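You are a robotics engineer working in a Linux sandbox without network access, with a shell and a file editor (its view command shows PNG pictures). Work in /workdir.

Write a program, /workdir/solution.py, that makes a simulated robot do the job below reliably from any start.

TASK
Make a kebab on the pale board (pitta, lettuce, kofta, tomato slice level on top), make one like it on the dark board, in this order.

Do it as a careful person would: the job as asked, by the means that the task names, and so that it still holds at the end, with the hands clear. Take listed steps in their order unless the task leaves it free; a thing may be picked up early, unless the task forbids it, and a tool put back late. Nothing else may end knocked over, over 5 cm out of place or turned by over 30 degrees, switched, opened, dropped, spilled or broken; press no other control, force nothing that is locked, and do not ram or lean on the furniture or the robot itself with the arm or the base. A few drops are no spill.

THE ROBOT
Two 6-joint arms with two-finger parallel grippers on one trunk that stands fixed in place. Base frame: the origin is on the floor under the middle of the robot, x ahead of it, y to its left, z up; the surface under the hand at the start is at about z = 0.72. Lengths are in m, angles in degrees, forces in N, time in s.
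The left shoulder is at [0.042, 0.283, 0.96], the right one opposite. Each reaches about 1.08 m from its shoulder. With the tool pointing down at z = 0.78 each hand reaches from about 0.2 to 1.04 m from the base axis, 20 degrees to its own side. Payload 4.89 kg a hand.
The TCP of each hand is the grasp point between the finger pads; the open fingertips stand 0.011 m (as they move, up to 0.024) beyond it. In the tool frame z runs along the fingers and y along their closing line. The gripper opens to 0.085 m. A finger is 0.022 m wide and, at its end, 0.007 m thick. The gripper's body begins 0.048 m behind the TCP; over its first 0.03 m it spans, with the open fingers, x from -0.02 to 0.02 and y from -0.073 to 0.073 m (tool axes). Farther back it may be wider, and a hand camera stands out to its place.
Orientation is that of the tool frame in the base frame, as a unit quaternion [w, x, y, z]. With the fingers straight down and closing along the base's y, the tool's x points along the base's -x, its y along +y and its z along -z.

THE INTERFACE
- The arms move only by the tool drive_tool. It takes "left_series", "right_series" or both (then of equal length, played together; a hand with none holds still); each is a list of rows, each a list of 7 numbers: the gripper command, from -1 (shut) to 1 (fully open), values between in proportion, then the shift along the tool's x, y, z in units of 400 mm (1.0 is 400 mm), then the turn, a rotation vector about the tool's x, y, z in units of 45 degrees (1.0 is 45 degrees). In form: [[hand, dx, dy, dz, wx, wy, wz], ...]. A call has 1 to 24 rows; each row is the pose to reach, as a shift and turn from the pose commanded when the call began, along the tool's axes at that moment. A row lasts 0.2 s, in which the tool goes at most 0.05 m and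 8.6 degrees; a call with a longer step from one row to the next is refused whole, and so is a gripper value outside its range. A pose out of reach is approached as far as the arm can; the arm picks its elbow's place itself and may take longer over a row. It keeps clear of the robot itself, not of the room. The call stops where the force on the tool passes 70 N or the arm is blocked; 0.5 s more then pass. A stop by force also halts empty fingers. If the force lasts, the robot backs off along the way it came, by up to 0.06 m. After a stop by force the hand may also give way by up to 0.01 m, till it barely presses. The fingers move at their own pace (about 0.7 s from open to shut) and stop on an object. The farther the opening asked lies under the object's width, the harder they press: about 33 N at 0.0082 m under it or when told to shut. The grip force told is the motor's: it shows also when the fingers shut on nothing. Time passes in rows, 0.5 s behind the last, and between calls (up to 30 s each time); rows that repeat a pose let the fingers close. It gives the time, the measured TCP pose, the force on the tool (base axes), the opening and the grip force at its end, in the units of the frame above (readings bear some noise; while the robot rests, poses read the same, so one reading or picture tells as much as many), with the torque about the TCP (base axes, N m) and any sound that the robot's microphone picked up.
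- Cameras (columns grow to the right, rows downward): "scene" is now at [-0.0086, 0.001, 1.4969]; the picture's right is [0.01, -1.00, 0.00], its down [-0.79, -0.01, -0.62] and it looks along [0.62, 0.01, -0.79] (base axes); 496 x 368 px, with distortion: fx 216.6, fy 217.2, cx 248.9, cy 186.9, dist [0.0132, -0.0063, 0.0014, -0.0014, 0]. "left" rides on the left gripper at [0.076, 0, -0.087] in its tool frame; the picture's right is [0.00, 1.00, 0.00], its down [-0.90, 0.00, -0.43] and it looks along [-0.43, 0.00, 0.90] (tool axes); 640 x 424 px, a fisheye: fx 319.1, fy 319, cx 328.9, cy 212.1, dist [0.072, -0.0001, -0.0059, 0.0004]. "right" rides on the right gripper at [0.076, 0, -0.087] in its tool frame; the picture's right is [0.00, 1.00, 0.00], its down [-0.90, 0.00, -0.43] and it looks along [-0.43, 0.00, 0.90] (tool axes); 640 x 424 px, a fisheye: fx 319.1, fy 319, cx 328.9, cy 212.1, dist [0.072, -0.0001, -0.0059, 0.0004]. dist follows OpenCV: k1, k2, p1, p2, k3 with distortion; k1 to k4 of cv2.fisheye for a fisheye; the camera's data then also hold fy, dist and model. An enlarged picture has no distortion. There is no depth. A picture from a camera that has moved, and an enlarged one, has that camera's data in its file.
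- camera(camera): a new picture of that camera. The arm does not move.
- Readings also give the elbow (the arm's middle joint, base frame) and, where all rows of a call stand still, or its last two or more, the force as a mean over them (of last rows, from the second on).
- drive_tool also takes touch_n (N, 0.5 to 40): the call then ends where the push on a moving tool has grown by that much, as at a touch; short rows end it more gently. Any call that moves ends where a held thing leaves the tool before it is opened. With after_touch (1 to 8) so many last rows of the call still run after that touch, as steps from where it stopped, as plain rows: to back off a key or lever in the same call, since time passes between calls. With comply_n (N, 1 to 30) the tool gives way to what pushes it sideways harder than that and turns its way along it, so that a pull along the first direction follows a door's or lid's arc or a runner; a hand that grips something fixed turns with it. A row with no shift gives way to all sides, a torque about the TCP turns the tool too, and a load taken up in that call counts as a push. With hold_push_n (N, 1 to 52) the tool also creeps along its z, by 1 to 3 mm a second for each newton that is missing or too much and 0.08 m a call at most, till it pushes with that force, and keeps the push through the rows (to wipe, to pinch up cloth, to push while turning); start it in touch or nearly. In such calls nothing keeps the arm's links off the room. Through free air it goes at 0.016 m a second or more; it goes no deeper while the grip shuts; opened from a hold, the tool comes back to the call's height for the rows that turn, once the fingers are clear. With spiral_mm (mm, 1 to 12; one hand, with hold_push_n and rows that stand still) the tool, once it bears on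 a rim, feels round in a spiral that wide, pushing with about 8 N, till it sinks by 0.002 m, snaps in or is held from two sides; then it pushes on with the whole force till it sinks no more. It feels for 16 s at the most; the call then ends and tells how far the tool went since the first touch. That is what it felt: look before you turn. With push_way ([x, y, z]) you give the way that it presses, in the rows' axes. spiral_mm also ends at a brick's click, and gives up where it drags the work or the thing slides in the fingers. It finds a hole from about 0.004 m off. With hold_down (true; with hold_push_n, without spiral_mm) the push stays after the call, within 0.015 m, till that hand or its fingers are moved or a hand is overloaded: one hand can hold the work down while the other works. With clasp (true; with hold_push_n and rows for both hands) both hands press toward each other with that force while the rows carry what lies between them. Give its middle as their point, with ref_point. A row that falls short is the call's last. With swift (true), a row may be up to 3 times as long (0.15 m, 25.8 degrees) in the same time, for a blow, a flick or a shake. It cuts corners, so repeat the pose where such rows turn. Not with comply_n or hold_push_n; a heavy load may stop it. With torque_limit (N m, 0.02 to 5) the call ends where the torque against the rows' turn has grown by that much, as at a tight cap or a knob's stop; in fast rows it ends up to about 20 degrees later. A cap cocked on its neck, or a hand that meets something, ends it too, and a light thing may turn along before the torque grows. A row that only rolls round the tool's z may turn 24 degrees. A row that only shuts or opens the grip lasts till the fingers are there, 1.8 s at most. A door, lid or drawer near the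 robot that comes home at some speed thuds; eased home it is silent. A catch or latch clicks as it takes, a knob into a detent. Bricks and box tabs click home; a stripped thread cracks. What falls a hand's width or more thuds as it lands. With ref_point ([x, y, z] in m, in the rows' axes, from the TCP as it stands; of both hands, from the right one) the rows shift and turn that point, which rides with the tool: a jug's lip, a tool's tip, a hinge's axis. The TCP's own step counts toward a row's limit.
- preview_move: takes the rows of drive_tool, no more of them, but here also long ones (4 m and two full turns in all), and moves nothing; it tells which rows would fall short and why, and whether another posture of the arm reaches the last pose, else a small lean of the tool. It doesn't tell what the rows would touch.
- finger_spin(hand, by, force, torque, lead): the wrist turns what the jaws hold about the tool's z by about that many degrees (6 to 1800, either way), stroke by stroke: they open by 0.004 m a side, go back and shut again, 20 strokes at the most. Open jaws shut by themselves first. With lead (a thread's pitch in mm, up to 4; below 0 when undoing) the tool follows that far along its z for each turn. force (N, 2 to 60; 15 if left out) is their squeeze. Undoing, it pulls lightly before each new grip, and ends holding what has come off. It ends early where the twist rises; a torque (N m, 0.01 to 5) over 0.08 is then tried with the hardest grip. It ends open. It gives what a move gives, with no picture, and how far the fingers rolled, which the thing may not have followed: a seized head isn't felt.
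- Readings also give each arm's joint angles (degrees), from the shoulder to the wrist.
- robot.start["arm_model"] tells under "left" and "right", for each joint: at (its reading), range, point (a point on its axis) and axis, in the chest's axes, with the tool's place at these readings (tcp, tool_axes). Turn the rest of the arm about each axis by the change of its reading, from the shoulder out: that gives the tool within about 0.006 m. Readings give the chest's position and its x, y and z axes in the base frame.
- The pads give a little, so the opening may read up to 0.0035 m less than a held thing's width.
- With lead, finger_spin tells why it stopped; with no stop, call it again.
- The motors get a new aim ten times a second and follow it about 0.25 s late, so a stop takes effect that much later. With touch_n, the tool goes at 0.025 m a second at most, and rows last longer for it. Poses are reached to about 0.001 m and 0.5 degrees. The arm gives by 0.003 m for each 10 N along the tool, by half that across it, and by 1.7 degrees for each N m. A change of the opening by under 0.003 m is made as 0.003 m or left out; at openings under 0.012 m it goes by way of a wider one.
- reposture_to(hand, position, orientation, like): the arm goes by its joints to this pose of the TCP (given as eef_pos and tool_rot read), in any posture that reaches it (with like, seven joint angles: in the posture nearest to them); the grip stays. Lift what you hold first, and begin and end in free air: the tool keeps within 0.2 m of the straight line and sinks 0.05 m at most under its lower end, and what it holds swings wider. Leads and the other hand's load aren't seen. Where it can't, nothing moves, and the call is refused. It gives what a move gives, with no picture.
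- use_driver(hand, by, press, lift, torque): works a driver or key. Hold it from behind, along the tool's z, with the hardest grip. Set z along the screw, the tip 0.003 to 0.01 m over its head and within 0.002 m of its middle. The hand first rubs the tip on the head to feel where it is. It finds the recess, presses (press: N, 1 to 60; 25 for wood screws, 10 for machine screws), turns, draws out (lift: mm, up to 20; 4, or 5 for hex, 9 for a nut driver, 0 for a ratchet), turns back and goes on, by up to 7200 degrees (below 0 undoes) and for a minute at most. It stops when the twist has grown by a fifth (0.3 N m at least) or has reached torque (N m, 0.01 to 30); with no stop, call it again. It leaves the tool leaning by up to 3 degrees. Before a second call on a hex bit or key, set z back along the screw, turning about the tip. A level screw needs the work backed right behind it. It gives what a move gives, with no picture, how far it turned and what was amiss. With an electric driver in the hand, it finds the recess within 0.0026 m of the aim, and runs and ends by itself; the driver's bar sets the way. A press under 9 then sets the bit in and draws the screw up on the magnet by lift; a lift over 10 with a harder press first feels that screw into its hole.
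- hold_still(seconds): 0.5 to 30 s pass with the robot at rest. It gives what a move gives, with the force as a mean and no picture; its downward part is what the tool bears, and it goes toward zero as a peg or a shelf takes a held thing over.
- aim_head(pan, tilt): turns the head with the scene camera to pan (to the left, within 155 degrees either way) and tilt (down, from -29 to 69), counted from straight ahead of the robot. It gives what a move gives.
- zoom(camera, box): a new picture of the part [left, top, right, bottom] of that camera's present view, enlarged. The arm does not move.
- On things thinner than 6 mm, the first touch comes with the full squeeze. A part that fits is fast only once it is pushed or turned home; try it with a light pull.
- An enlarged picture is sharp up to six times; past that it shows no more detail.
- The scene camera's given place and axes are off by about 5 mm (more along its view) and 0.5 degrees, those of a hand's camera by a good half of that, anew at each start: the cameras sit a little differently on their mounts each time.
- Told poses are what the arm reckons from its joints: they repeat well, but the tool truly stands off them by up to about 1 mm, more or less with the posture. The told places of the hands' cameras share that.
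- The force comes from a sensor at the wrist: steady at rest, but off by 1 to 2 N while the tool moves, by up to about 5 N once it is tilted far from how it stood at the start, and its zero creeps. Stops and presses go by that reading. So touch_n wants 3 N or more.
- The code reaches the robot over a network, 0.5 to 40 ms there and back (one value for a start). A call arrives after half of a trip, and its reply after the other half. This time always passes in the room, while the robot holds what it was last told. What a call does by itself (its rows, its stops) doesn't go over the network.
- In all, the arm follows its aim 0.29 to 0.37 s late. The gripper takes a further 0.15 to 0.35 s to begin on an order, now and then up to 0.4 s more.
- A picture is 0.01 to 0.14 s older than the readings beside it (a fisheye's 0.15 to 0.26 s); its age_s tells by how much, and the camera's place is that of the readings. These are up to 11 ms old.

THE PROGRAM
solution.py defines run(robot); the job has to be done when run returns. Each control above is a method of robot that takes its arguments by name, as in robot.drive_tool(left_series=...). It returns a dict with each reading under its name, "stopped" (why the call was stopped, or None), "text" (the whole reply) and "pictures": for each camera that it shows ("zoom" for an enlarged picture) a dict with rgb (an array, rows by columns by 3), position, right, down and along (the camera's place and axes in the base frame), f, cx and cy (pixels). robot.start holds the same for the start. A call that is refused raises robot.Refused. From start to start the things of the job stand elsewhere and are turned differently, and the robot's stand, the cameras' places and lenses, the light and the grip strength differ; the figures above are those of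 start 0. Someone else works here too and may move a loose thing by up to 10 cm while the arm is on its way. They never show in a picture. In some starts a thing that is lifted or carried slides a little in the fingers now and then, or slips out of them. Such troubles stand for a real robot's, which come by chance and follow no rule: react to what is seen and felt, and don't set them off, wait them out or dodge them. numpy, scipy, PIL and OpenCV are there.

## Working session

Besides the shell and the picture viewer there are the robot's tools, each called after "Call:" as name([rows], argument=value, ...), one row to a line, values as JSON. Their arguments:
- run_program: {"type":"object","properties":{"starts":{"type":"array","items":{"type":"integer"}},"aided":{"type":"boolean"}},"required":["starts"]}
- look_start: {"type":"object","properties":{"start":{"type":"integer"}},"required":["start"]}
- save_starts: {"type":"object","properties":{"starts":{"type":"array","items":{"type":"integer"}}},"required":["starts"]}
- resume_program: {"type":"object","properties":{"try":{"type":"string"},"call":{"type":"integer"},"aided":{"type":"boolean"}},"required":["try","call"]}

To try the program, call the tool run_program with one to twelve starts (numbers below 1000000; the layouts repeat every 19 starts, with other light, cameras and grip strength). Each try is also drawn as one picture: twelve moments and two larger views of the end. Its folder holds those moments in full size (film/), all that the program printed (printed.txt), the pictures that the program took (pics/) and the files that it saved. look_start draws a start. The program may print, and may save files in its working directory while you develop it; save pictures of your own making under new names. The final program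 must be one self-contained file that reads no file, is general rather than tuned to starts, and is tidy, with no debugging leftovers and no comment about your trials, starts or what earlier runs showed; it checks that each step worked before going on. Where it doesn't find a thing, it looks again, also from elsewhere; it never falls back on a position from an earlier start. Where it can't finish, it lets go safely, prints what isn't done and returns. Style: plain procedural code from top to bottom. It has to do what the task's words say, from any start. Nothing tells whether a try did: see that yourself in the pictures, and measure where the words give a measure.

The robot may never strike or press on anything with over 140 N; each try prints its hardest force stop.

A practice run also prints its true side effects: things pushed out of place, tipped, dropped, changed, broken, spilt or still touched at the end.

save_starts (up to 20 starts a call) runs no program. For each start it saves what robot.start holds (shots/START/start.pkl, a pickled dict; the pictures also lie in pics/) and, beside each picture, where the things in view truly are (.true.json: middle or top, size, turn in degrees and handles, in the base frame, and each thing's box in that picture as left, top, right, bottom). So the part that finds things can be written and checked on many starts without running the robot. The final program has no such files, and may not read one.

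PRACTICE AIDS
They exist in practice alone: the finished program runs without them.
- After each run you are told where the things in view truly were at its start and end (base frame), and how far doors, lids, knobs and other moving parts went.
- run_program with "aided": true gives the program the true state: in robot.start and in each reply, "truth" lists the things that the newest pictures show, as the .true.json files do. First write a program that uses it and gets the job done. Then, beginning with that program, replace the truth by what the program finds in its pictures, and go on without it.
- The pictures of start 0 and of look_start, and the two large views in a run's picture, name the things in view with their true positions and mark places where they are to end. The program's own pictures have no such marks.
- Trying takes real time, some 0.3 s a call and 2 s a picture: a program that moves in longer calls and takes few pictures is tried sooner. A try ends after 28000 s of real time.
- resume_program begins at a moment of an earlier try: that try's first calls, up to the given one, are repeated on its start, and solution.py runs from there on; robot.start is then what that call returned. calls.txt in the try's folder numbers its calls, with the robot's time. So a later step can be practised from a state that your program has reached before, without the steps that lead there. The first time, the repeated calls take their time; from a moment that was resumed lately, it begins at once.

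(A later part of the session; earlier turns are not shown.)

View /tmp/a.png

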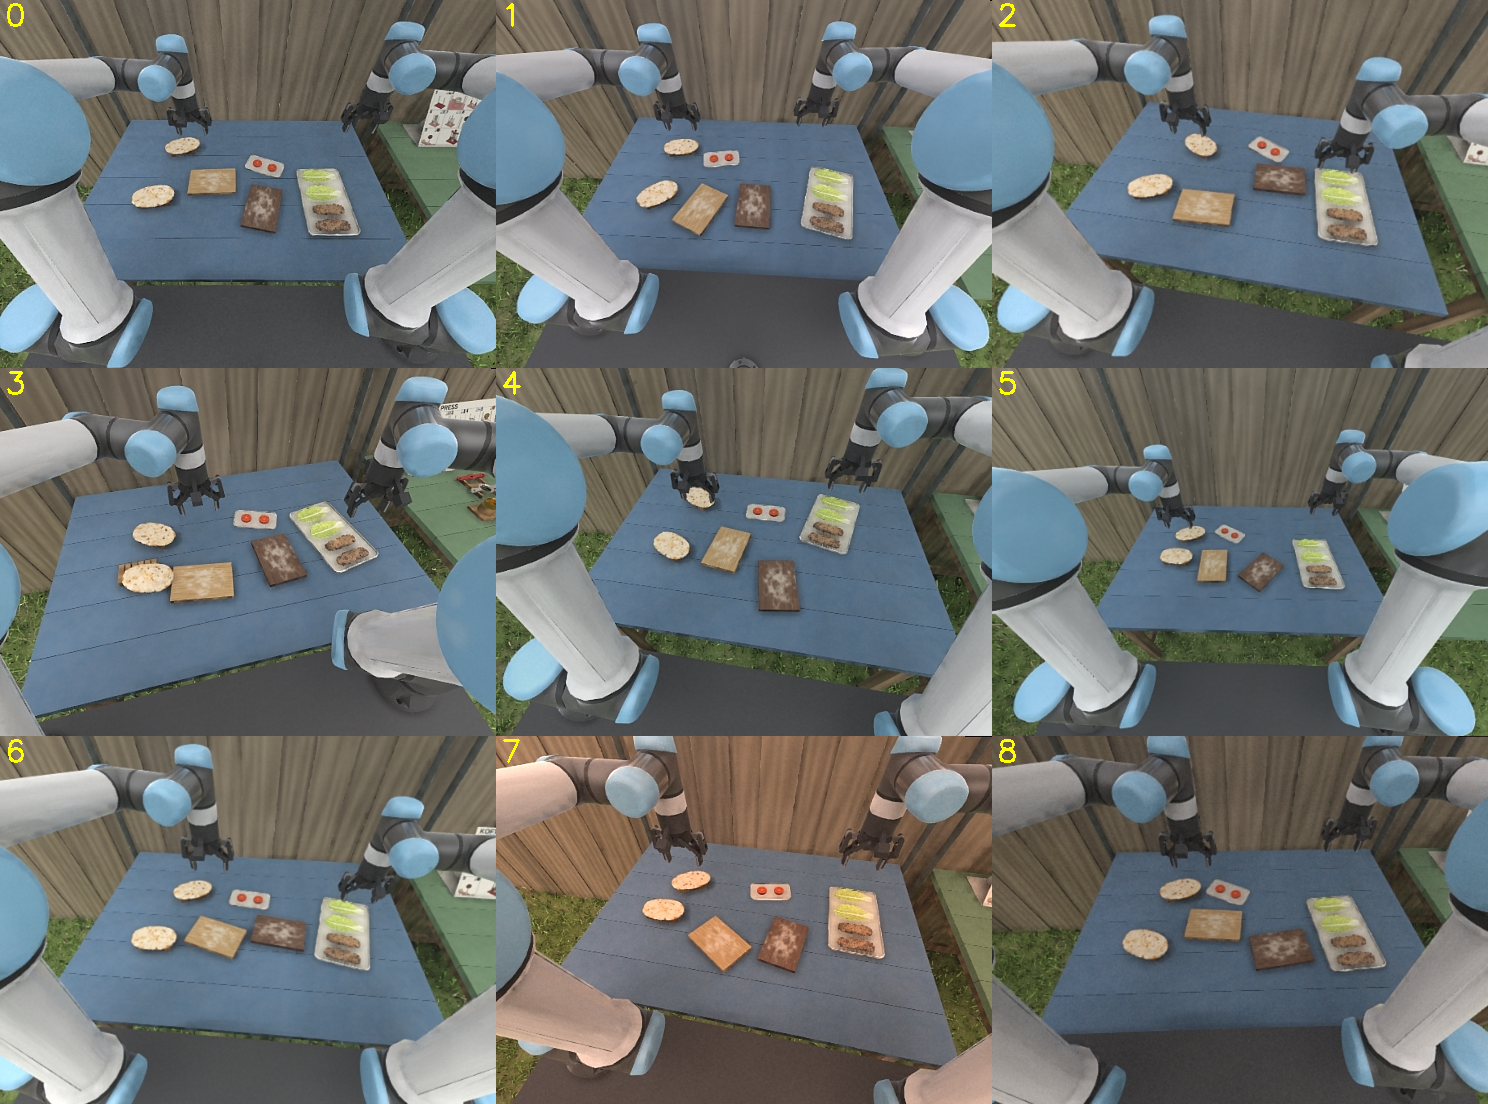

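View /tmp/b.png

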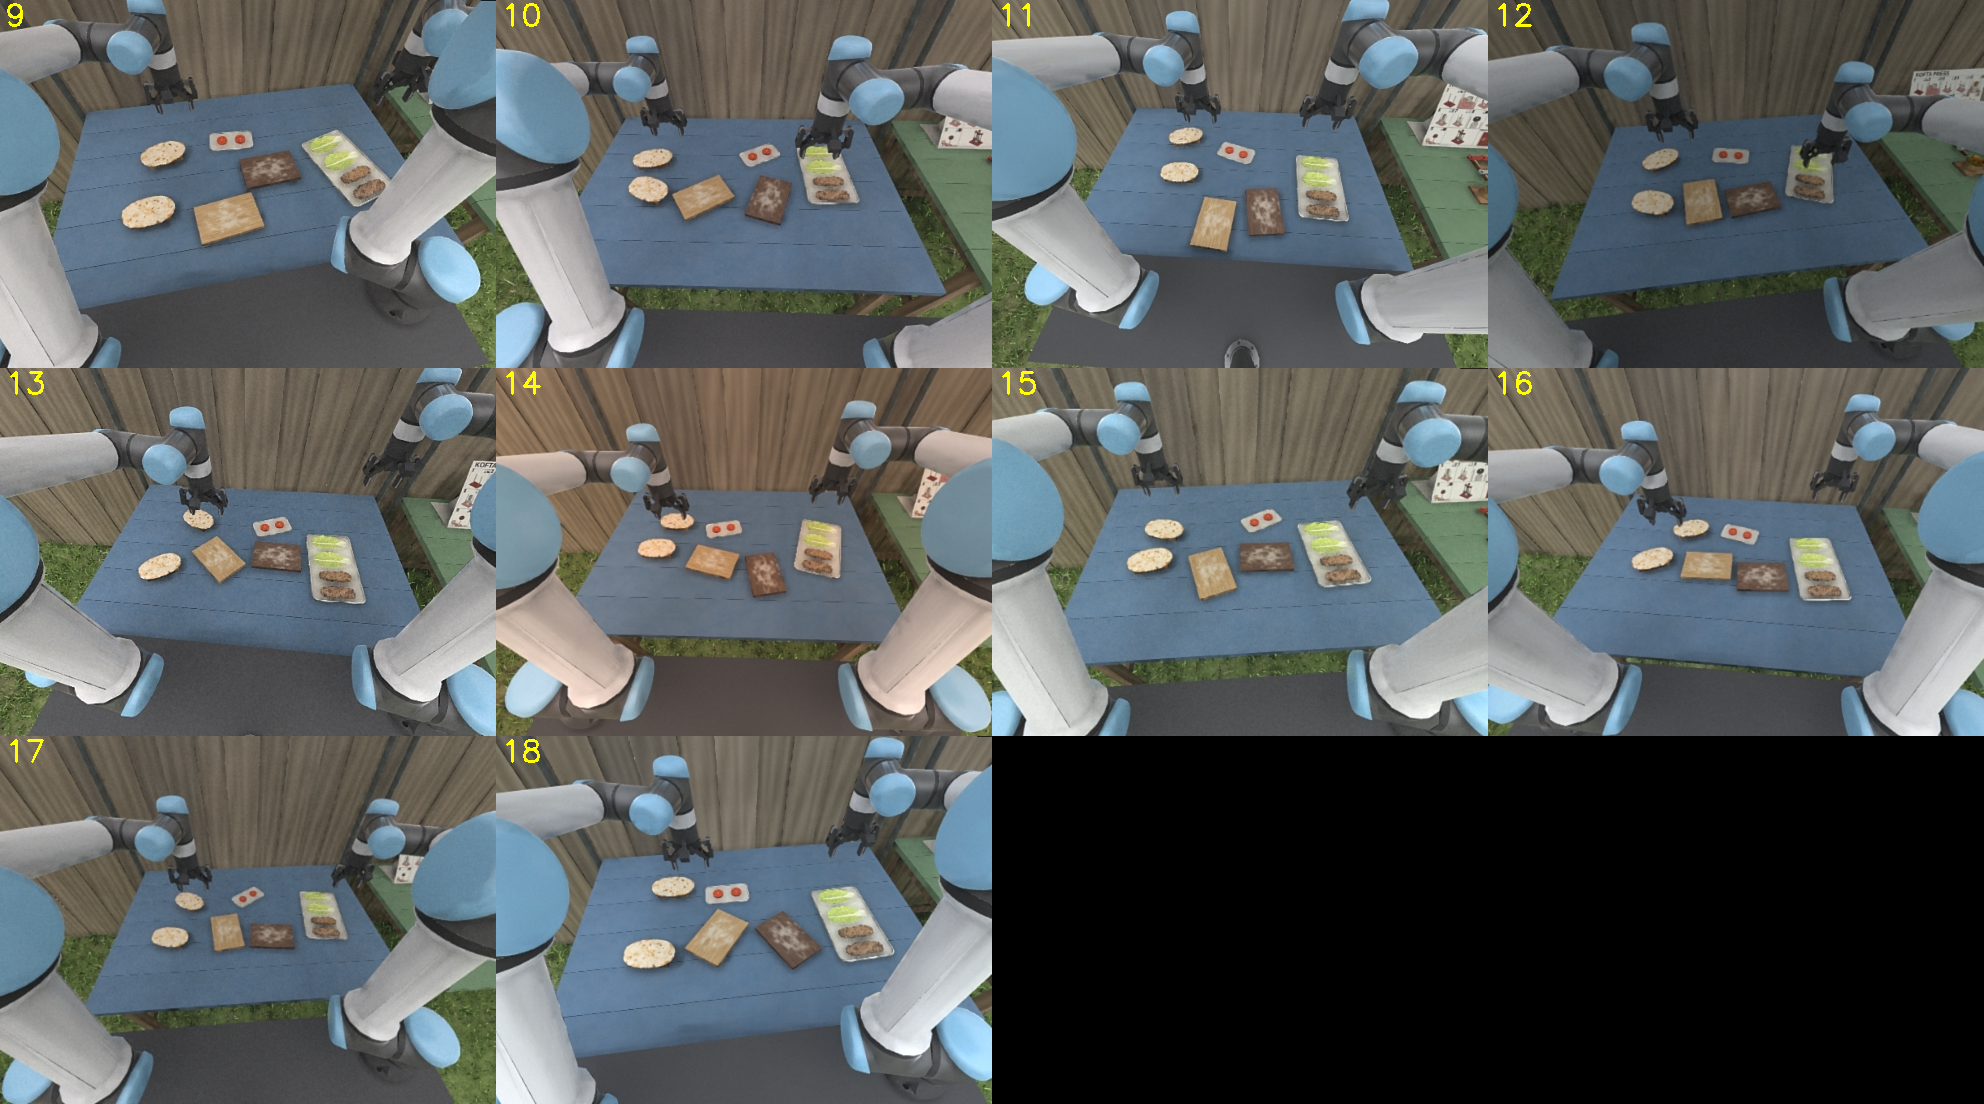

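```bash
mkdir -p /workdir/dev; cd /workdir; cat > dev/lib.py <<'E'
import numpy as np, cv2, json, pickle
from scipy.spatial.transform import Rotation as Rot, Slerp

S = {}
def quat2R(q): return Rot.from_quat([q[1], q[2], q[3], q[0]]).as_matrix()
def R2quat(R):
    q = Rot.from_matrix(R).as_quat(); return [float(q[3]), float(q[0]), float(q[1]), float(q[2])]
DOWN = np.diag([-1., 1., -1.])
def Rz(a): return Rot.from_euler('z', a, degrees=True).as_matrix()
def Ry(a): return Rot.from_euler('y', a, degrees=True).as_matrix()
def Rx(a): return Rot.from_euler('x', a, degrees=True).as_matrix()
def init(robot):
    S['robot'] = robot; S['last'] = robot.start
    for h in ('left', 'right'):
        S[h] = dict(p=np.array(robot.start[h + '_eef_pos']), R=quat2R(robot.start[h + '_tool_rot']), w=robot.start[h+'_width'])
        if S[h]['w']>0.08: S[h]['w']=0.085
def meas(h):
    r = S['last']; return np.array(r[h + '_eef_pos']), quat2R(r[h + '_tool_rot'])
def g(w): return float(np.clip(w / 0.085 * 2 - 1, -1, 1))
def info(h, tag=''):
    r = S['last']
    print(tag, 't', r['t'], h, 'p', r[h+'_eef_pos'], 'cmd', np.round(S[h]['p'],4), 'F', r[h+'_force'], 'M', r[h+'_moment'], 'w', r[h+'_width'], 'gf', r[h+'_grip_force'], 'J', r[h+'_joint angles'], 'stop', r['stopped'])
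def path(h, pts, step=0.045, astep=8, hold=0, **kw):
    """pts: list of (p,R,w)"""
    s = S[h]; poses = []
    p0, R0, w0 = s['p'], s['R'], s['w']
    for p, R, w in pts:
        p = p0 if p is None else np.array(p, float); R = R0 if R is None else R; w = w0 if w is None else w
        rv = Rot.from_matrix(R0.T @ R).as_rotvec()
        n = max(1, int(np.ceil(max(np.linalg.norm(p - p0) / step, np.degrees(np.linalg.norm(rv)) / astep))))
        for i in range(1, n + 1):
            poses.append((p0 + (p - p0) * i / n, R0 @ Rot.from_rotvec(rv * i / n).as_matrix(), w))
        p0, R0, w0 = p, R, w
    poses += [poses[-1]] * hold
    for k in range(0, len(poses), 24):
        ch = poses[k:k + 24]
        rows = [[g(w)] + [float(v) for v in s['R'].T @ (p - s['p']) / 0.4] + [float(v) for v in np.degrees(Rot.from_matrix(s['R'].T @ R).as_rotvec()) / 45] for p, R, w in ch]
        r = S['robot'].drive_tool(**{h + '_series': rows}, **kw); S['last'] = r
        s['p'], s['R'], s['w'] = ch[-1]
        if r['stopped']:
            s['p'], s['R'] = meas(h); break
    return r
def move(h, p=None, R=None, w=None, **kw): return path(h, [(p, R, w)], **kw)
def pic(c):
    r = S['robot'].camera(camera=c); S['truth'] = r.get('truth'); return r['pictures'][c]
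def zoom(c, box):
    r = S['robot'].zoom(camera=c, box=[int(b) for b in box]); S['truth'] = r.get('truth'); return r['pictures']['zoom']
def project(P, X):
    X = np.atleast_2d(np.array(X, float)) - P['position']
    x, y, z = X @ P['right'], X @ P['down'], X @ P['along']
    fy = P.get('fy', P['f']); d = P.get('dist')
    if P.get('model') == 'fisheye':
        r = np.hypot(x, y) + 1e-12; th = np.arctan2(r, z); t2 = th * th
        k = th * (1 + t2 * (d[0] + t2 * (d[1] + t2 * (d[2] + t2 * d[3])))) / r
        u, v = x * k, y * k
    else:
        u, v = x / z, y / z
        if d is not None:
            r2 = u * u + v * v; k = 1 + r2 * (d[0] + r2 * (d[1] + r2 * d[4]))
            u, v = u * k + 2 * d[2] * u * v + d[3] * (r2 + 2 * u * u), v * k + d[2] * (r2 + 2 * v * v) + 2 * d[3] * u * v
    return np.stack([P['cx'] + P['f'] * u, P['cy'] + fy * v], -1)
def zoom_at(c, X, half, P):
    u, v = project(P, X)[0]; H, W = P['rgb'].shape[:2]
    hw, hh = half, half * H / W
    u = np.clip(u, hw, W - hw); v = np.clip(v, hh, H - hh)
    return zoom(c, [u - hw, v - hh, u + hw, v + hh])
def truth(name, T=None):
    T = T or S.get('truth') or S['robot'].start['truth']
    if isinstance(T, dict): T = T.get('things', T)
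    return [t for t in T if name in t['name']]
E
cat > dev/mk.sh <<'E'
#!/bin/bash
cat /workdir/dev/lib.py "$1" > /workdir/solution.py
E
chmod +x dev/mk.sh
cat > dev/e1.py <<'E'

def run(robot):
    init(robot)
    print(robot.start['truth'])
    P = robot.start['pictures']['scene']
    Z = zoom_at('scene', [0.6, 0.05, 0.73], 130, P); print({k: v for k, v in Z.items() if k != 'rgb'}, Z['rgb'].shape)
    Z = zoom_at('scene', [0.524, 0.403, 0.75], 40, P)
    r = move('left', [0.524, 0.403, 0.86], DOWN); info('left'); print(r['text']); print(r.keys(), r['pictures'].keys())
    pic('left')
    move('right', [0.6, -0.32, 0.84], DOWN); info('right'); pic('right')
    move('right', [0.45, -0.33, 0.82], DOWN); info('right'); pic('right')
    move('right', [0.73, -0.08, 0.82], DOWN); info('right'); pic('right')
    # side views
    move('right', [0.6, -0.2, 0.9], DOWN)
    R = Rz(90) @ Ry(55) @ DOWN
    move('right', [0.52, -0.2, 0.82], R); info('right'); P=pic('right')
    zoom_at('right', [0.555,-0.323,0.732], 110, P)
    zoom_at('right', [0.473,-0.323,0.732], 110, P)
    move('right', [0.52, -0.3, 0.95], DOWN); info('right')
    R = Rz(90) @ Ry(-45) @ DOWN
    move('left', [0.524, 0.25, 0.9], Rz(90)@DOWN)
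    move('left', [0.524, 0.25, 0.79], R); info('left'); P=pic('left')
    zoom_at('left', [0.524,0.403,0.75], 130, P)
E
dev/mk.sh dev/e1.py
```

```text
(no output)
```

Call:
run_program(starts=[0], aided=true)

```text
start 0: the program ran to its end; ended at 23 s after 20 calls; force stops 0; side effects: none; picture: runs/002_start0/film.png
truly, at the start (base frame, m): warm pitta middle [0.524, 0.403, 0.751]; warm pitta middle [0.839, 0.341, 0.751]; cos lettuce leaf middle [0.555, -0.323, 0.732], turned -89.0 degrees; cos lettuce leaf middle [0.653, -0.321, 0.732], turned -89.0 degrees; lamb kofta middle [0.401, -0.33, 0.734]; lamb kofta middle [0.473, -0.331, 0.733]; tomato slice middle [0.738, -0.039, 0.729]; tomato slice middle [0.709, -0.109, 0.729]; pale board middle [0.622, 0.167, 0.729], turned -87.0 degrees; dark board middle [0.485, -0.055, 0.729], turned 168.0 degrees; white fillings tray middle [0.531, -0.325, 0.726], turned -89.0 degrees; slatted trivet middle [0.524, 0.403, 0.734], turned -83.0 degrees; slatted trivet middle [0.839, 0.341, 0.734], turned -71.0 degrees; white tomato dish middle [0.724, -0.074, 0.724], turned -112.0 degrees
truly, at the end (base frame, m): warm pitta middle [0.524, 0.403, 0.751]; warm pitta middle [0.839, 0.341, 0.751]; cos lettuce leaf middle [0.555, -0.323, 0.732], turned -89.0 degrees; cos lettuce leaf middle [0.653, -0.321, 0.732], turned -89.0 degrees; lamb kofta middle [0.401, -0.33, 0.734]; lamb kofta middle [0.473, -0.331, 0.733]; tomato slice middle [0.738, -0.039, 0.729]; tomato slice middle [0.709, -0.109, 0.729]; pale board middle [0.622, 0.167, 0.729], turned -87.0 degrees; dark board middle [0.485, -0.055, 0.729], turned 168.0 degrees; slatted trivet middle [0.524, 0.403, 0.734], turned -83.0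 degrees; white fillings tray middle [0.531, -0.325, 0.726], turned -89.0 degrees; slatted trivet middle [0.839, 0.341, 0.734], turned -71.0 degrees; white tomato dish middle [0.724, -0.074, 0.724], turned -112.0 degrees
 187.2, 'age_s': 0.027} (369, 496, 3)
 t 1.9 left p [0.5234, 0.4034, 0.8602] cmd [0.524 0.403 0.86 ] F [0.0, -0.3, 0.4] M [0.03, -0.01, -0.01] w 0.0851 gf 0.1 J [-14.9, 9.0, 0.0, 126.1, 135.1, 89.7, -14.9] stop None
t: 1.9
left_eef_pos: [0.5234, 0.4034, 0.8602]
left_tool_rot: [0.001, 0.0, 1.0, -0.002]
left_force: [0.0, -0.3, 0.4]
left_moment: [0.03, -0.01, -0.01]
left_width: 0.0851
left_grip_force: 0.1
left_joint angles: [-14.9, 9.0, 0.0, 126.1, 135.1, 89.7, -14.9]
left_elbow: [0.126, 0.4298, 1.38]
right_eef_pos: [0.6114, -0.3765, 1.0273]
right_tool_rot: [0.0, 0.0, 1.0, -0.001]
right_force: [-0.6, 0.0, -0.1]
right_moment: [0.0, -0.06, -0.02]
right_width: 0.0851
right_grip_force: 0.0
right_joint angles: [-9.5, 8.2, 0.0, 98.3, 106.6, 90.1, -9.5]
right_elbow: [0.121, -0.423, 1.3811]
left joints allow a turn about the tool's z of: [160.0, -190.0]
chest position: [-0.0001, -0.0, 0.9599]
chest axes: [[1.0, 0.0001, 0.0], [-0.0001, 1.0, 0.0], [0.0, 0.0, 1.0]]
head pan, tilt: [0.7, 51.9]
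dict_keys(['stopped', 'text', 't', 'left_eef_pos', 'left_tool_rot', 'left_force', 'left_moment', 'left_width', 'left_grip_force', 'left_joint angles', 'left_elbow', 'right_eef_pos', 'right_tool_rot', 'right_force', 'right_moment', 'right_width', 'right_grip_force', 'right_joint angles', 'right_elbow', "left joints allow a turn about the tool's z of", 'chest position', 'chest axes', 'head pan, tilt', 'truth', 'pictures']) dict_keys([])
 t 3.5 right p [0.5999, -0.3196, 0.8403] cmd [ 0.6  -0.32  0.84] F [-0.6, 0.1, 0.3] M [-0.02, -0.05, 0.01] w 0.0851 gf 0.0 J [-3.5, 21.1, 0.0, 113.3, 134.4, 90.2, -3.5] stop None
 t 4.9 right p [0.45, -0.3304, 0.8193] cmd [ 0.45 -0.33  0.82] F [0.0, -0.7, -0.1] M [0.11, 0.03, 0.02] w 0.0851 gf 0.1 J [-6.6, 6.8, 0.0, 138.1, 145.2, 90.1, -6.6] stop None
 t 8.2 right p [0.7307, -0.0808, 0.82] cmd [ 0.73 -0.08  0.82] F [-0.8, 0.2, -0.3] M [-0.03, -0.08, 0.0] w 0.0851 gf 0.1 J [16.6, 45.1, 0.0, 75.2, 120.3, 90.1, 16.6] stop None
 t 14.7 right p [0.5196, -0.2005, 0.82] cmd [ 0.52 -0.2   0.82] F [0.8, -1.1, -1.8] M [-0.13, 0.08, -0.12] w 0.0851 gf 0.0 J [29.8, 36.8, 0.0, 99.6, 101.1, 135.3, -44.9] stop None
 t 18.0 right p [0.5205, -0.3002, 0.9496] cmd [ 0.52 -0.3   0.95] F [-0.1, -0.1, -0.5] M [0.0, 0.01, 0.0] w 0.0851 gf 0.1 J [-1.8, 2.1, 0.0, 117.4, 119.5, 90.0, -1.8] stop None
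 t 22.8 left p [0.5242, 0.2497, 0.7903] cmd [0.524 0.25  0.79 ] F [-0.2, 1.5, 0.1] M [-0.14, 0.02, -0.04] w 0.0851 gf 0.1 J [22.9, 33.6, 0.0, 110.3, 122.9, 130.8, 120.8] stop None
```

```bash
cd /workdir; ls -R runs/002_start0; cat runs/002_start0/calls.txt | cut -c1-200; head -c 5000 runs/002_start0/printed.txt | tail -c 2500; cat > dev/mont.py <<'E'
import sys, cv2, numpy as np, os
out=sys.argv[1]; cols=int(sys.argv[2]); W=int(sys.argv[3]); fs=sys.argv[4:]
ims=[]
for f in fs:
    im=cv2.imread(f); H=int(W*0.7); s=min(W/im.shape[1],H/im.shape[0])
    im=cv2.resize(im,None,fx=s,fy=s,interpolation=cv2.INTER_AREA if s<1 else cv2.INTER_CUBIC)[:H,:W]
    c=np.zeros((H,W,3),np.uint8); c[:im.shape[0],:im.shape[1]]=im
    p=f.split('/'); lab=(p[-3] if len(p)>2 else '')+' '+os.path.basename(f)[:-4]
    cv2.putText(c,lab,(3,14),0,0.45,(0,255,255),1); ims.append(c)
while len(ims)%cols: ims.append(ims[0]*0)
cv2.imwrite(out,np.vstack([np.hstack(ims[i:i+cols]) for i in range(0,len(ims),cols)]))
E
python3 dev/mont.py /tmp/a.png 3 640 runs/002_start0/pics/0[0-9][1-9]*.png runs/002_start0/pics/0[1-9]0*.png
```

```text
runs/002_start0:
calls.txt
film
film.png
pics
printed.txt
solution.py

runs/002_start0/film:
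00_0s.png
01_0s.png
02_8s.png
03_8s.png
04_8s.png
05_15s.png
06_15s.png
07_21s.png
08_21s.png
09_21s.png
10_23s.png
11_23s.png

runs/002_start0/pics:
000_left.json
000_left.png
000_right.json
000_right.png
000_scene.json
000_scene.png
001_zoom.json
001_zoom.png
002_zoom.json
002_zoom.png
004_left.json
004_left.png
006_right.json
006_right.png
008_right.json
008_right.png
011_right.json
011_right.png
015_right.json
015_right.png
016_zoom.json
016_zoom.png
017_zoom.json
017_zoom.png
022_left.json
022_left.png
023_zoom.json
023_zoom.png
1 0.1 s zoom
2 0.1 s zoom
3 1.9 s drive_tool
4 1.9 s camera
5 3.5 s drive_tool
6 3.5 s camera
7 4.9 s drive_tool
8 5.0 s camera
9 8.2 s drive_tool
10 8.2 s camera
11 10.7 s drive_tool
12 14.7 s drive_tool
13 14.7 s camera
14 14.7 s zoom
15 14.8 s zoom
16 18.0 s drive_tool
17 21.0 s drive_tool
18 22.8 s drive_tool
19 22.8 s camera
20 22.8 s zoom
 187.2, 'age_s': 0.027} (369, 496, 3)
 t 1.9 left p [0.5234, 0.4034, 0.8602] cmd [0.524 0.403 0.86 ] F [0.0, -0.3, 0.4] M [0.03, -0.01, -0.01] w 0.0851 gf 0.1 J [-14.9, 9.0, 0.0, 126.1, 135.1, 89.7, -14.9] stop None
t: 1.9
left_eef_pos: [0.5234, 0.4034, 0.8602]
left_tool_rot: [0.001, 0.0, 1.0, -0.002]
left_force: [0.0, -0.3, 0.4]
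left_moment: [0.03, -0.01, -0.01]
left_width: 0.0851
left_grip_force: 0.1
left_joint angles: [-14.9, 9.0, 0.0, 126.1, 135.1, 89.7, -14.9]
left_elbow: [0.126, 0.4298, 1.38]
right_eef_pos: [0.6114, -0.3765, 1.0273]
right_tool_rot: [0.0, 0.0, 1.0, -0.001]
right_force: [-0.6, 0.0, -0.1]
right_moment: [0.0, -0.06, -0.02]
right_width: 0.0851
right_grip_force: 0.0
right_joint angles: [-9.5, 8.2, 0.0, 98.3, 106.6, 90.1, -9.5]
right_elbow: [0.121, -0.423, 1.3811]
left joints allow a turn about the tool's z of: [160.0, -190.0]
chest position: [-0.0001, -0.0, 0.9599]
chest axes: [[1.0, 0.0001, 0.0], [-0.0001, 1.0, 0.0], [0.0, 0.0, 1.0]]
head pan, tilt: [0.7, 51.9]
dict_keys(['stopped', 'text', 't', 'left_eef_pos', 'left_tool_rot', 'left_force', 'left_moment', 'left_width', 'left_grip_force', 'left_joint angles', 'left_elbow', 'right_eef_pos', 'right_tool_rot', 'right_force', 'right_moment', 'right_width', 'right_grip_force', 'right_joint angles', 'right_elbow', "left joints allow a turn about the tool's z of", 'chest position', 'chest axes', 'head pan, tilt', 'truth', 'pictures']) dict_keys([])
 t 3.5 right p [0.5999, -0.3196, 0.8403] cmd [ 0.6  -0.32  0.84] F [-0.6, 0.1, 0.3] M [-0.02, -0.05, 0.01] w 0.0851 gf 0.0 J [-3.5, 21.1, 0.0, 113.3, 134.4, 90.2, -3.5] stop None
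 t 4.9 right p [0.45, -0.3304, 0.8193] cmd [ 0.45 -0.33  0.82] F [0.0, -0.7, -0.1] M [0.11, 0.03, 0.02] w 0.0851 gf 0.1 J [-6.6, 6.8, 0.0, 138.1, 145.2, 90.1, -6.6] stop None
 t 8.2 right p [0.7307, -0.0808, 0.82] cmd [ 0.73 -0.08  0.82] F [-0.8, 0.2, -0.3] M [-0.03, -0.08, 0.0] w 0.0851 gf 0.1 J [16.6, 45.1, 0.0, 75.2, 120.3, 90.1, 16.6] stop None
 t 14.7 right p [0.5196, -0.2005, 0.82] cmd [ 0.52 -0.2   0.82] F [0.8, -1.1, -1.8] M [-0.13, 0.08, -0.12] w 0.0851 gf 0.0 J [29.8, 36.8, 0.0, 99.6, 101.1, 135.3, -44.9] stop None
 t 18.0 right p [0.5205, -0.3002, 0.9496] cmd [ 0.52 -0.3   0.95] F [-0.1, -0.1, -0.5] M [0.0, 0.01, 0.0] w 0.0851 gf 0.1 J [-1.8, 2.1, 0.0, 117.4, 119.5, 90.0, -1.8] stop None
 t 22.8 left p [0.5242, 0.2497, 0.7903] cmd [0.524 0.25  0.79 ] F [-0.2, 1.5, 0.1] M [-0.14, 0.02, -0.04] w 0.0851 gf 0.1 J [22.9, 33.6, 0.0, 110.3, 122.9, 130.8, 120.8] stop None[ WARN:0@0.161] global loadsave.cpp:275 findDecoder imread_('runs/002_start0/pics/0[1-9]0*.png'): can't open/read file: check file path/integrity
Traceback (most recent call last):
  File "/workdir/dev/mont.py", line 5, in <module>
    im=cv2.imread(f); H=int(W*0.7); s=min(W/im.shape[1],H/im.shape[0])
                                            ^^^^^^^^
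AttributeError: 'NoneType' object has no attribute 'shape'
```

View /tmp/a.png

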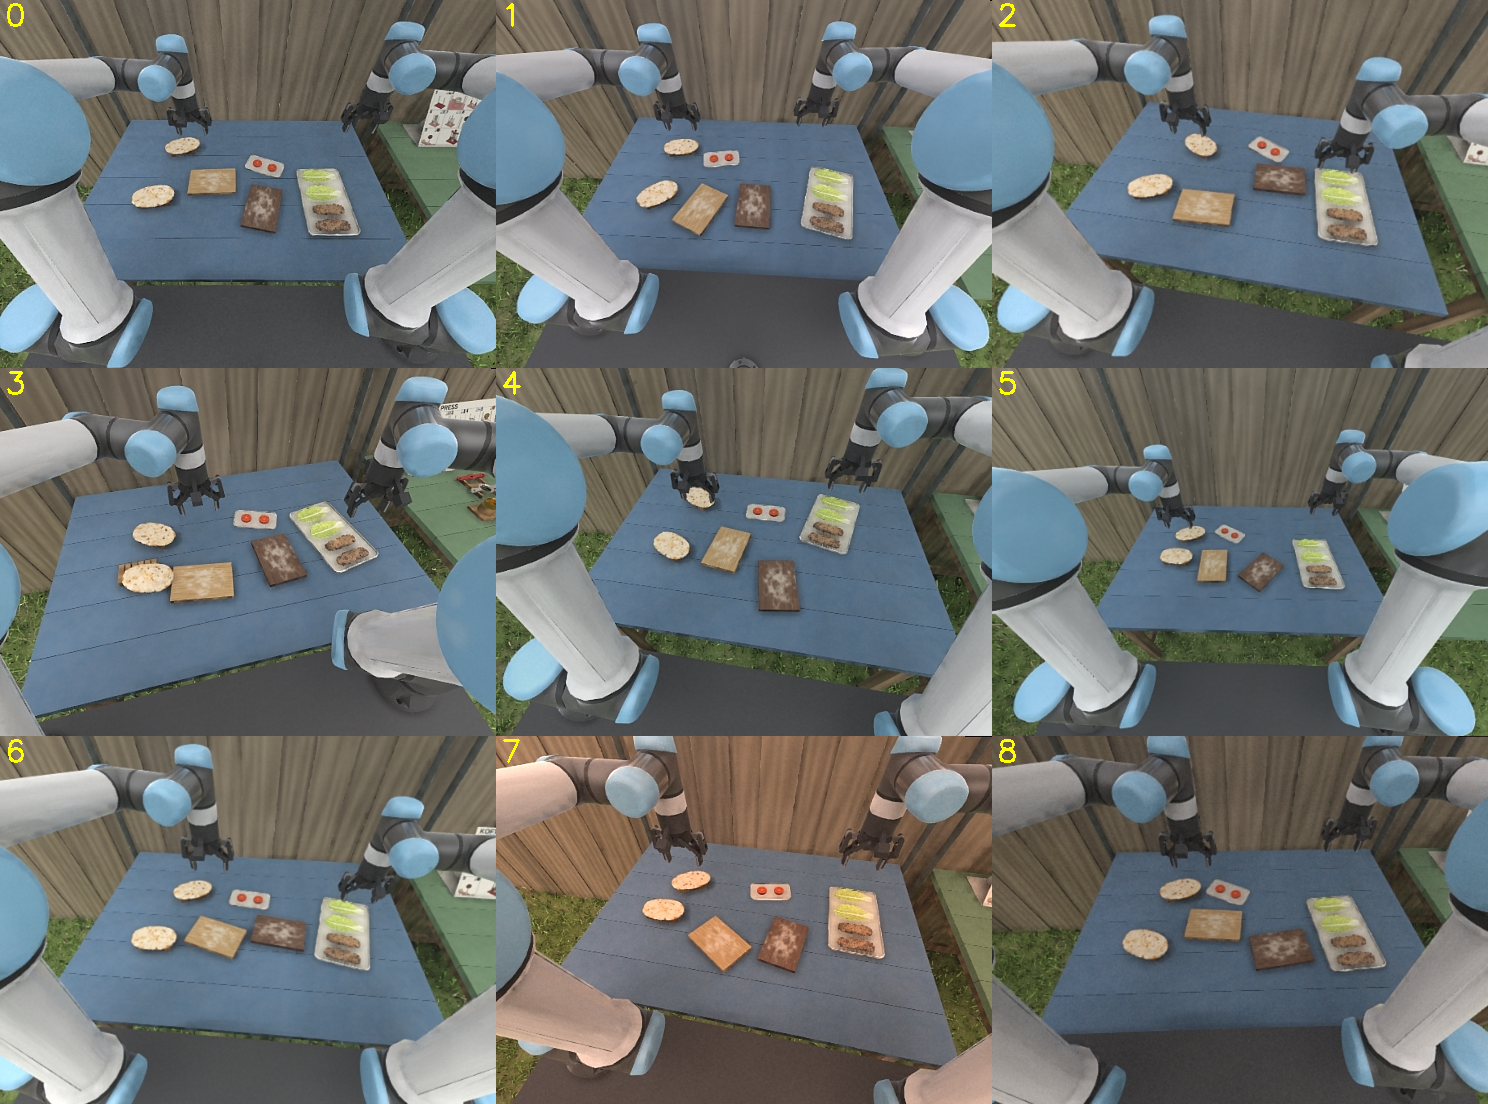

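```bash
cd /workdir; python3 dev/mont.py /tmp/a.png 3 640 $(ls runs/002_start0/pics/*.png | grep -v 000_)
```

```text
(no output)
```

View /tmp/a.png

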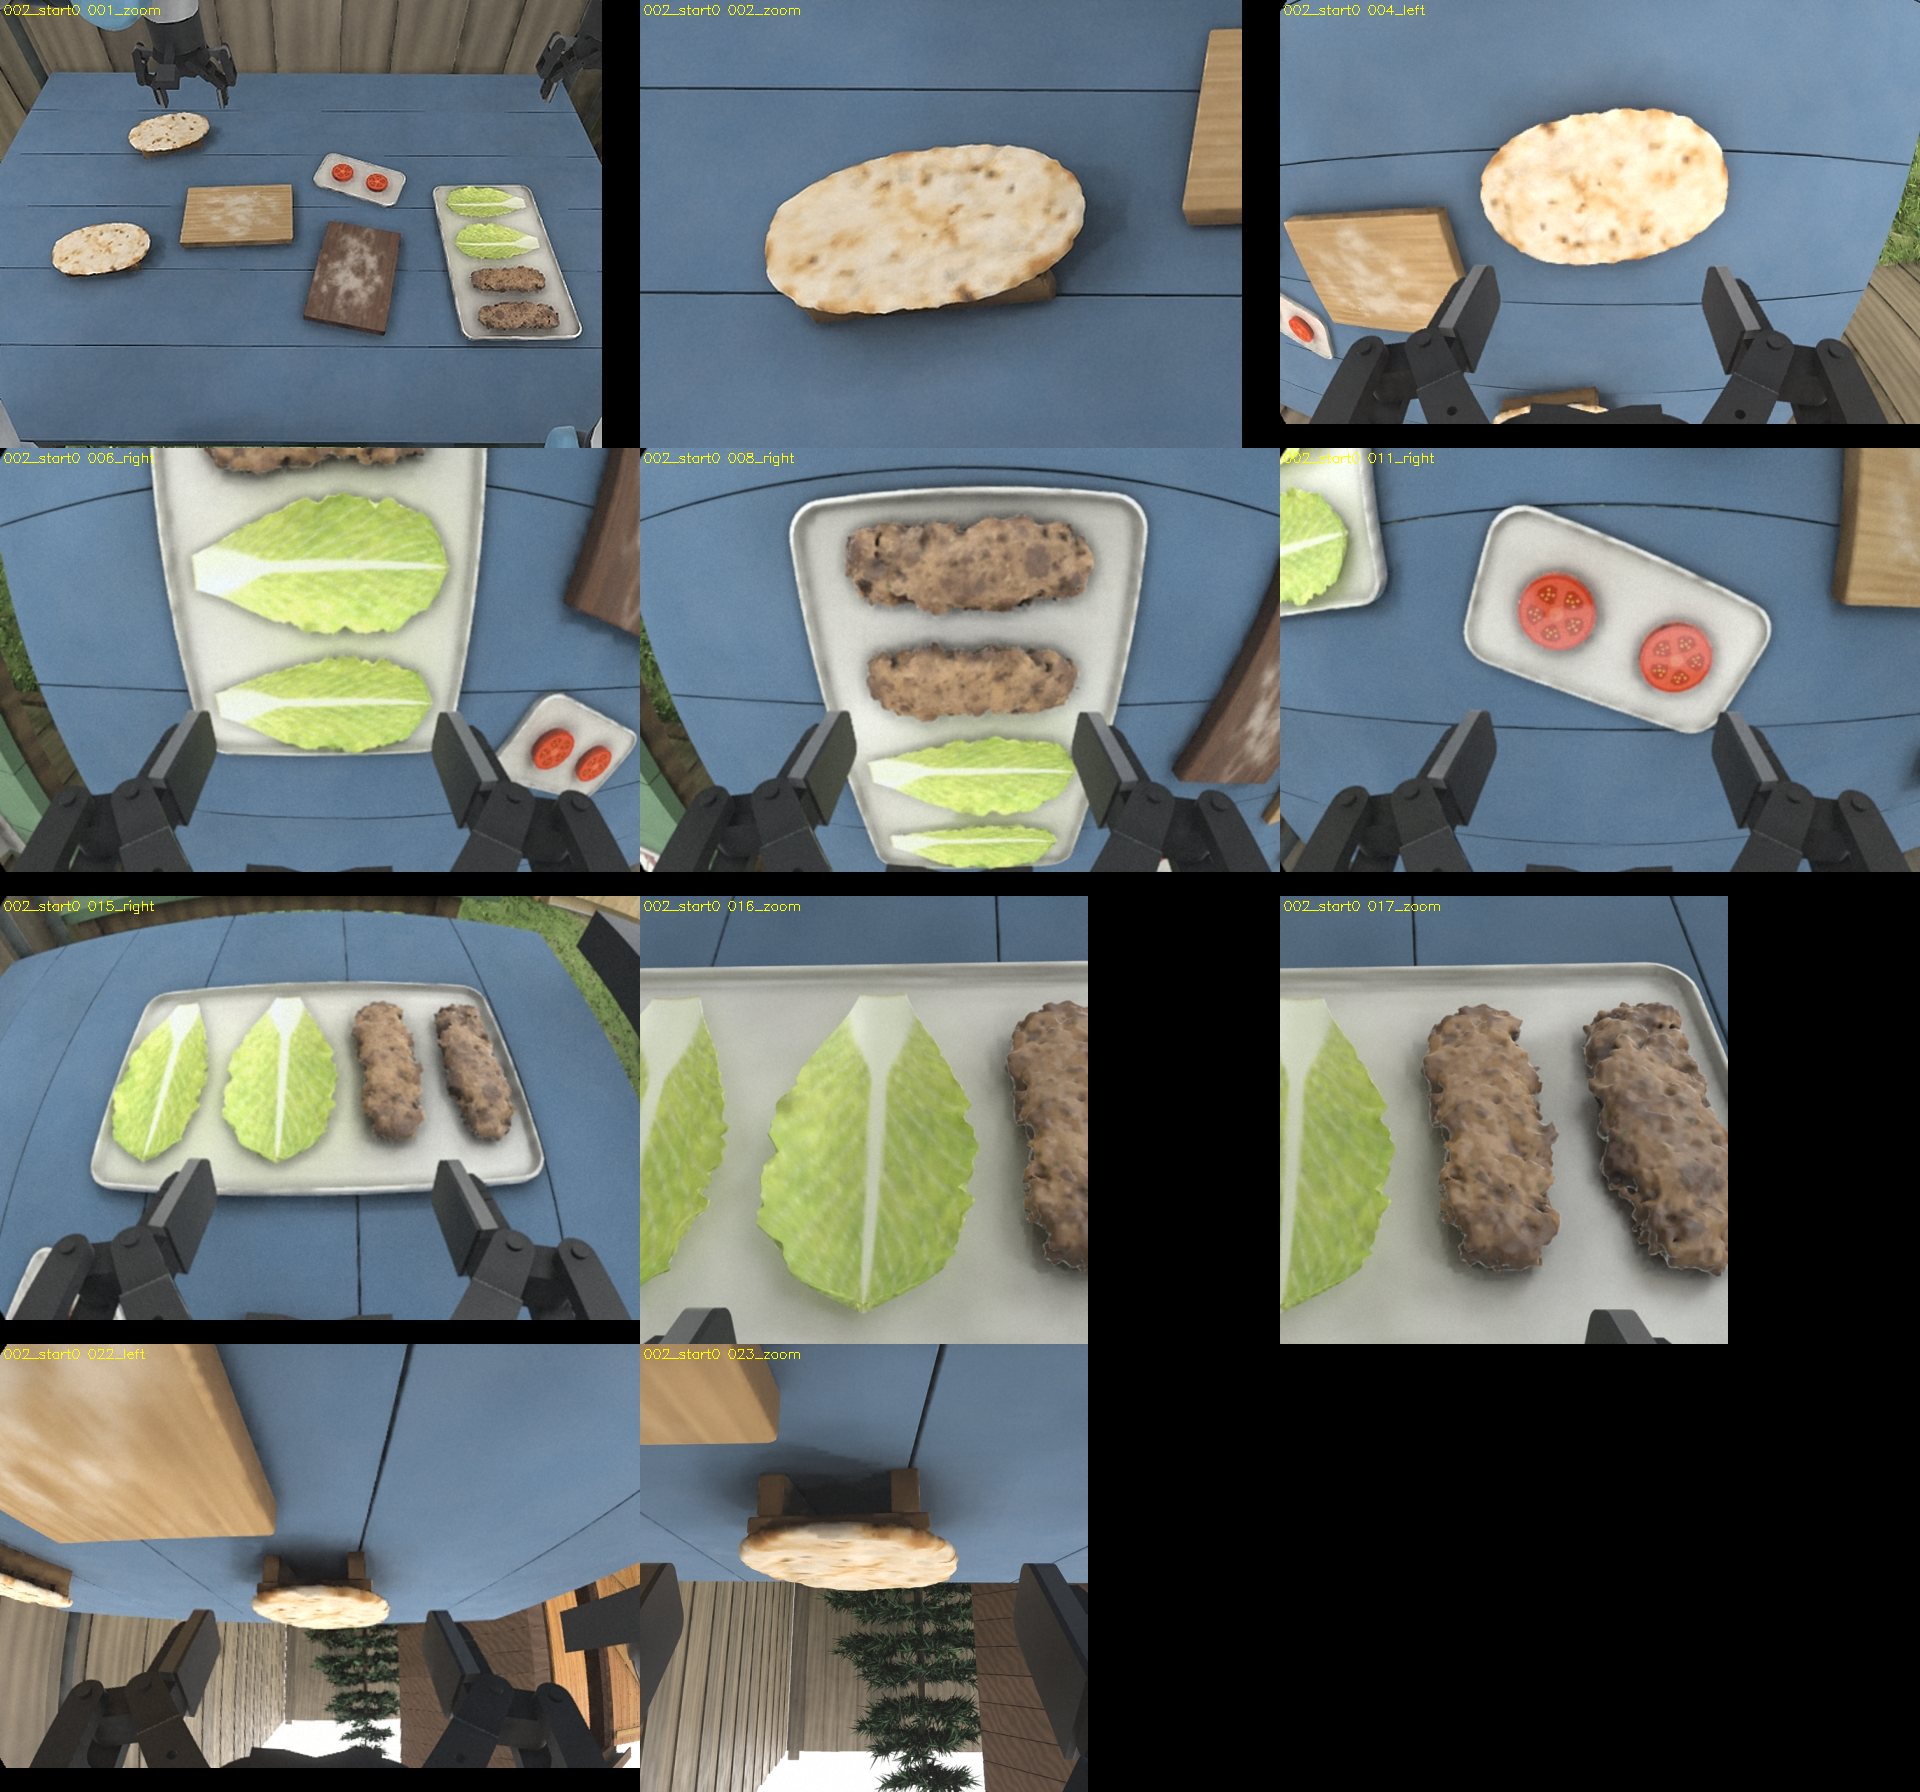

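```bash
cd /workdir; cat > dev/e2.py <<'E'

def show(name):
    for t in truth(name, S['last'].get('truth') or S.get('truth')): print('   ', {k:v for k,v in t.items() if k!='box'})
def run(robot):
    init(robot)
    # side view of leaves from the stem end
    move('right', [0.6, -0.5, 0.9], Rz(90)@DOWN)
    R = Rz(90) @ Ry(-55) @ DOWN
    move('right', [0.6, -0.47, 0.79], R); info('right'); P=pic('right')
    zoom_at('right', [0.555,-0.323,0.732], 70, P)
    zoom_at('right', [0.653,-0.323,0.732], 70, P)
    zoom_at('right', [0.473,-0.323,0.732], 70, P)
    move('right', [0.6, -0.45, 0.9], DOWN)
    R = Ry(55) @ Rz(180) @ DOWN
    move('right', [0.75, -0.32, 0.9], Rz(90)@DOWN)
    move('right', [0.75, -0.32, 0.9], Rz(179)@DOWN); info('right')
    move('right', [0.74, -0.32, 0.79], Rz(179)@Ry(-50)@DOWN); info('right'); P=pic('right')
    zoom_at('right', [0.653,-0.323,0.732], 120, P)
    move('right', [0.75, -0.32, 0.9], Rz(179)@DOWN)
    move('right', [0.653, -0.321, 0.85], Rz(91)@DOWN); info('right'); P=pic('right')
    # tip offset
    move('right', [0.653, -0.321, 0.76]); P=pic('right')
    move('right', [0.653, -0.321, 0.725], touch_n=4); info('right'); P=pic('right'); show('lettuce')
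    p,_=meas('right'); move('right', p+[0,0,0.004]); info('right')
    for w in (0.08,0.076,0.072,0.066,0.06):
        move('right', w=w, hold=2); info('right', w); pic('right')
        if S['last']['right_grip_force']>5: break
    show('lettuce')
    move('right', [0.653, -0.321, 0.82]); info('right'); pic('right'); P=pic('scene'); zoom_at('scene',[0.653,-0.321,0.8],40,P); print(truth('lettuce'))
E
dev/mk.sh dev/e2.py
```

```text
(no output)
```

Call:
run_program(starts=[0], aided=true)

```text
start 0: the program ran to its end; ended at 31 s after 30 calls; force stops 0; side effects: none; picture: runs/003_start0/film.png
truly, at the start (base frame, m): warm pitta middle [0.524, 0.403, 0.751]; warm pitta middle [0.839, 0.341, 0.751]; cos lettuce leaf middle [0.555, -0.323, 0.732], turned -89.0 degrees; cos lettuce leaf middle [0.653, -0.321, 0.732], turned -89.0 degrees; lamb kofta middle [0.401, -0.33, 0.734]; lamb kofta middle [0.473, -0.331, 0.733]; tomato slice middle [0.738, -0.039, 0.729]; tomato slice middle [0.709, -0.109, 0.729]; pale board middle [0.622, 0.167, 0.729], turned -87.0 degrees; dark board middle [0.485, -0.055, 0.729], turned 168.0 degrees; white fillings tray middle [0.531, -0.325, 0.726], turned -89.0 degrees; slatted trivet middle [0.524, 0.403, 0.734], turned -83.0 degrees; slatted trivet middle [0.839, 0.341, 0.734], turned -71.0 degrees; white tomato dish middle [0.724, -0.074, 0.724], turned -112.0 degrees
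truly, at the end (base frame, m): warm pitta middle [0.524, 0.403, 0.751]; warm pitta middle [0.839, 0.341, 0.751]; cos lettuce leaf middle [0.555, -0.323, 0.732], turned -89.0 degrees; cos lettuce leaf middle [0.658, -0.323, 0.732], turned -89.0 degrees; lamb kofta middle [0.401, -0.33, 0.734]; lamb kofta middle [0.473, -0.331, 0.733]; tomato slice middle [0.738, -0.039, 0.729]; tomato slice middle [0.709, -0.109, 0.729]; pale board middle [0.622, 0.167, 0.729], turned -87.0 degrees; dark board middle [0.485, -0.055, 0.729], turned 168.0 degrees; white fillings tray middle [0.532, -0.325, 0.726], turned -89.0 degrees; white tomato dish middle [0.724, -0.074, 0.724], turned -112.0 degrees; slatted trivet middle [0.524, 0.403, 0.734], turned -83.0 degrees; slatted trivet middle [0.839, 0.341, 0.734], turned -71.0 degrees
9.8, 87.4, -175.4] stop None
 t 21.4 right p [0.6536, -0.31, 0.8502] cmd [ 0.653 -0.321  0.85 ] F [0.1, 0.1, 0.0] M [-0.01, 0.04, 0.0] w 0.0851 gf 0.1 J [-2.3, 26.0, 0.0, 103.6, 129.7, 90.1, -87.0] stop None
 t 24.1 right p [0.6539, -0.3101, 0.7427] cmd [ 0.6539 -0.3101  0.7427] F [0.0, 0.1, 0.3] M [-0.01, 0.03, -0.01] w 0.0851 gf 0.0 J [-2.3, 37.0, 0.0, 106.6, 143.7, 90.1, -87.1] stop stopped in row 1 (right hand): the force on the tool changed by as much as was asked; the commanded pose now lies on the row's line, as far along as the tool got
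    {'name': 'cos lettuce leaf', 'centre': [0.555, -0.323, 0.732], 'size': [0.157, 0.082, 0.016], 'yaw': -89.0, 'tilt': 0, 'foot_top_z': [0.724, 0.74]}
    {'name': 'cos lettuce leaf', 'centre': [0.656, -0.322, 0.732], 'size': [0.157, 0.084, 0.015], 'yaw': -89.0, 'tilt': 2, 'foot_top_z': [0.722, 0.742]}
 t 25.0 right p [0.6542, -0.3092, 0.746] cmd [ 0.6539 -0.3101  0.7467] F [-0.1, -0.3, -0.4] M [0.06, 0.01, -0.01] w 0.0851 gf 0.0 J [-2.2, 36.6, 0.0, 106.4, 143.1, 90.1, -87.0] stop None
0.08 t 26.8 right p [0.6541, -0.31, 0.7464] cmd [ 0.6539 -0.3101  0.7467] F [-0.1, 0.3, 0.4] M [-0.02, 0.0, -0.02] w 0.0805 gf 0.8 J [-2.3, 36.5, 0.0, 106.5, 143.1, 90.1, -87.1] stop None
0.076 t 28.4 right p [0.6537, -0.31, 0.7479] cmd [ 0.6539 -0.3101  0.7467] F [-1.8, 0.1, 3.6] M [-0.02, -0.09, -0.01] w 0.0769 gf 4.9 J [-2.3, 36.4, 0.0, 106.6, 143.1, 90.0, -87.1] stop None
0.072 t 29.8 right p [0.6536, -0.3099, 0.749] cmd [ 0.6539 -0.3101  0.7467] F [-3.0, -0.2, 7.7] M [0.09, -0.12, 0.0] w 0.0739 gf 7.2 J [-2.3, 36.2, 0.0, 106.9, 143.5, 89.9, -87.2] stop None
    {'name': 'cos lettuce leaf', 'centre': [0.555, -0.323, 0.732], 'size': [0.157, 0.082, 0.016], 'yaw': -89.0, 'tilt': 0, 'foot_top_z': [0.724, 0.74]}
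    {'name': 'cos lettuce leaf', 'centre': [0.658, -0.322, 0.732], 'size': [0.157, 0.084, 0.015], 'yaw': -88.0, 'tilt': 5, 'foot_top_z': [0.72, 0.744]}
 t 30.8 right p [0.6522, -0.3201, 0.8173] cmd [ 0.6522 -0.3201  0.8173] F [0.1, -0.3, -0.6] M [0.03, 0.03, 0.0] w 0.0719 gf 0.1 J [-3.3, 28.6, 0.0, 105.7, 134.6, 90.0, -88.2] stop stopped in row 2 (right hand): the held thing left the tool; the commanded pose is now the measured one
[{'name': 'cos lettuce leaf', 'centre': [0.555, -0.323, 0.732], 'size': [0.157, 0.082, 0.016], 'yaw': -89.0, 'tilt': 0, 'foot_top_z': [0.724, 0.74]}, {'name': 'cos lettuce leaf', 'centre': [0.658, -0.323, 0.732], 'size': [0.157, 0.084, 0.015], 'yaw': -89.0, 'tilt': 2, 'foot_top_z': [0.722, 0.741]}]
```

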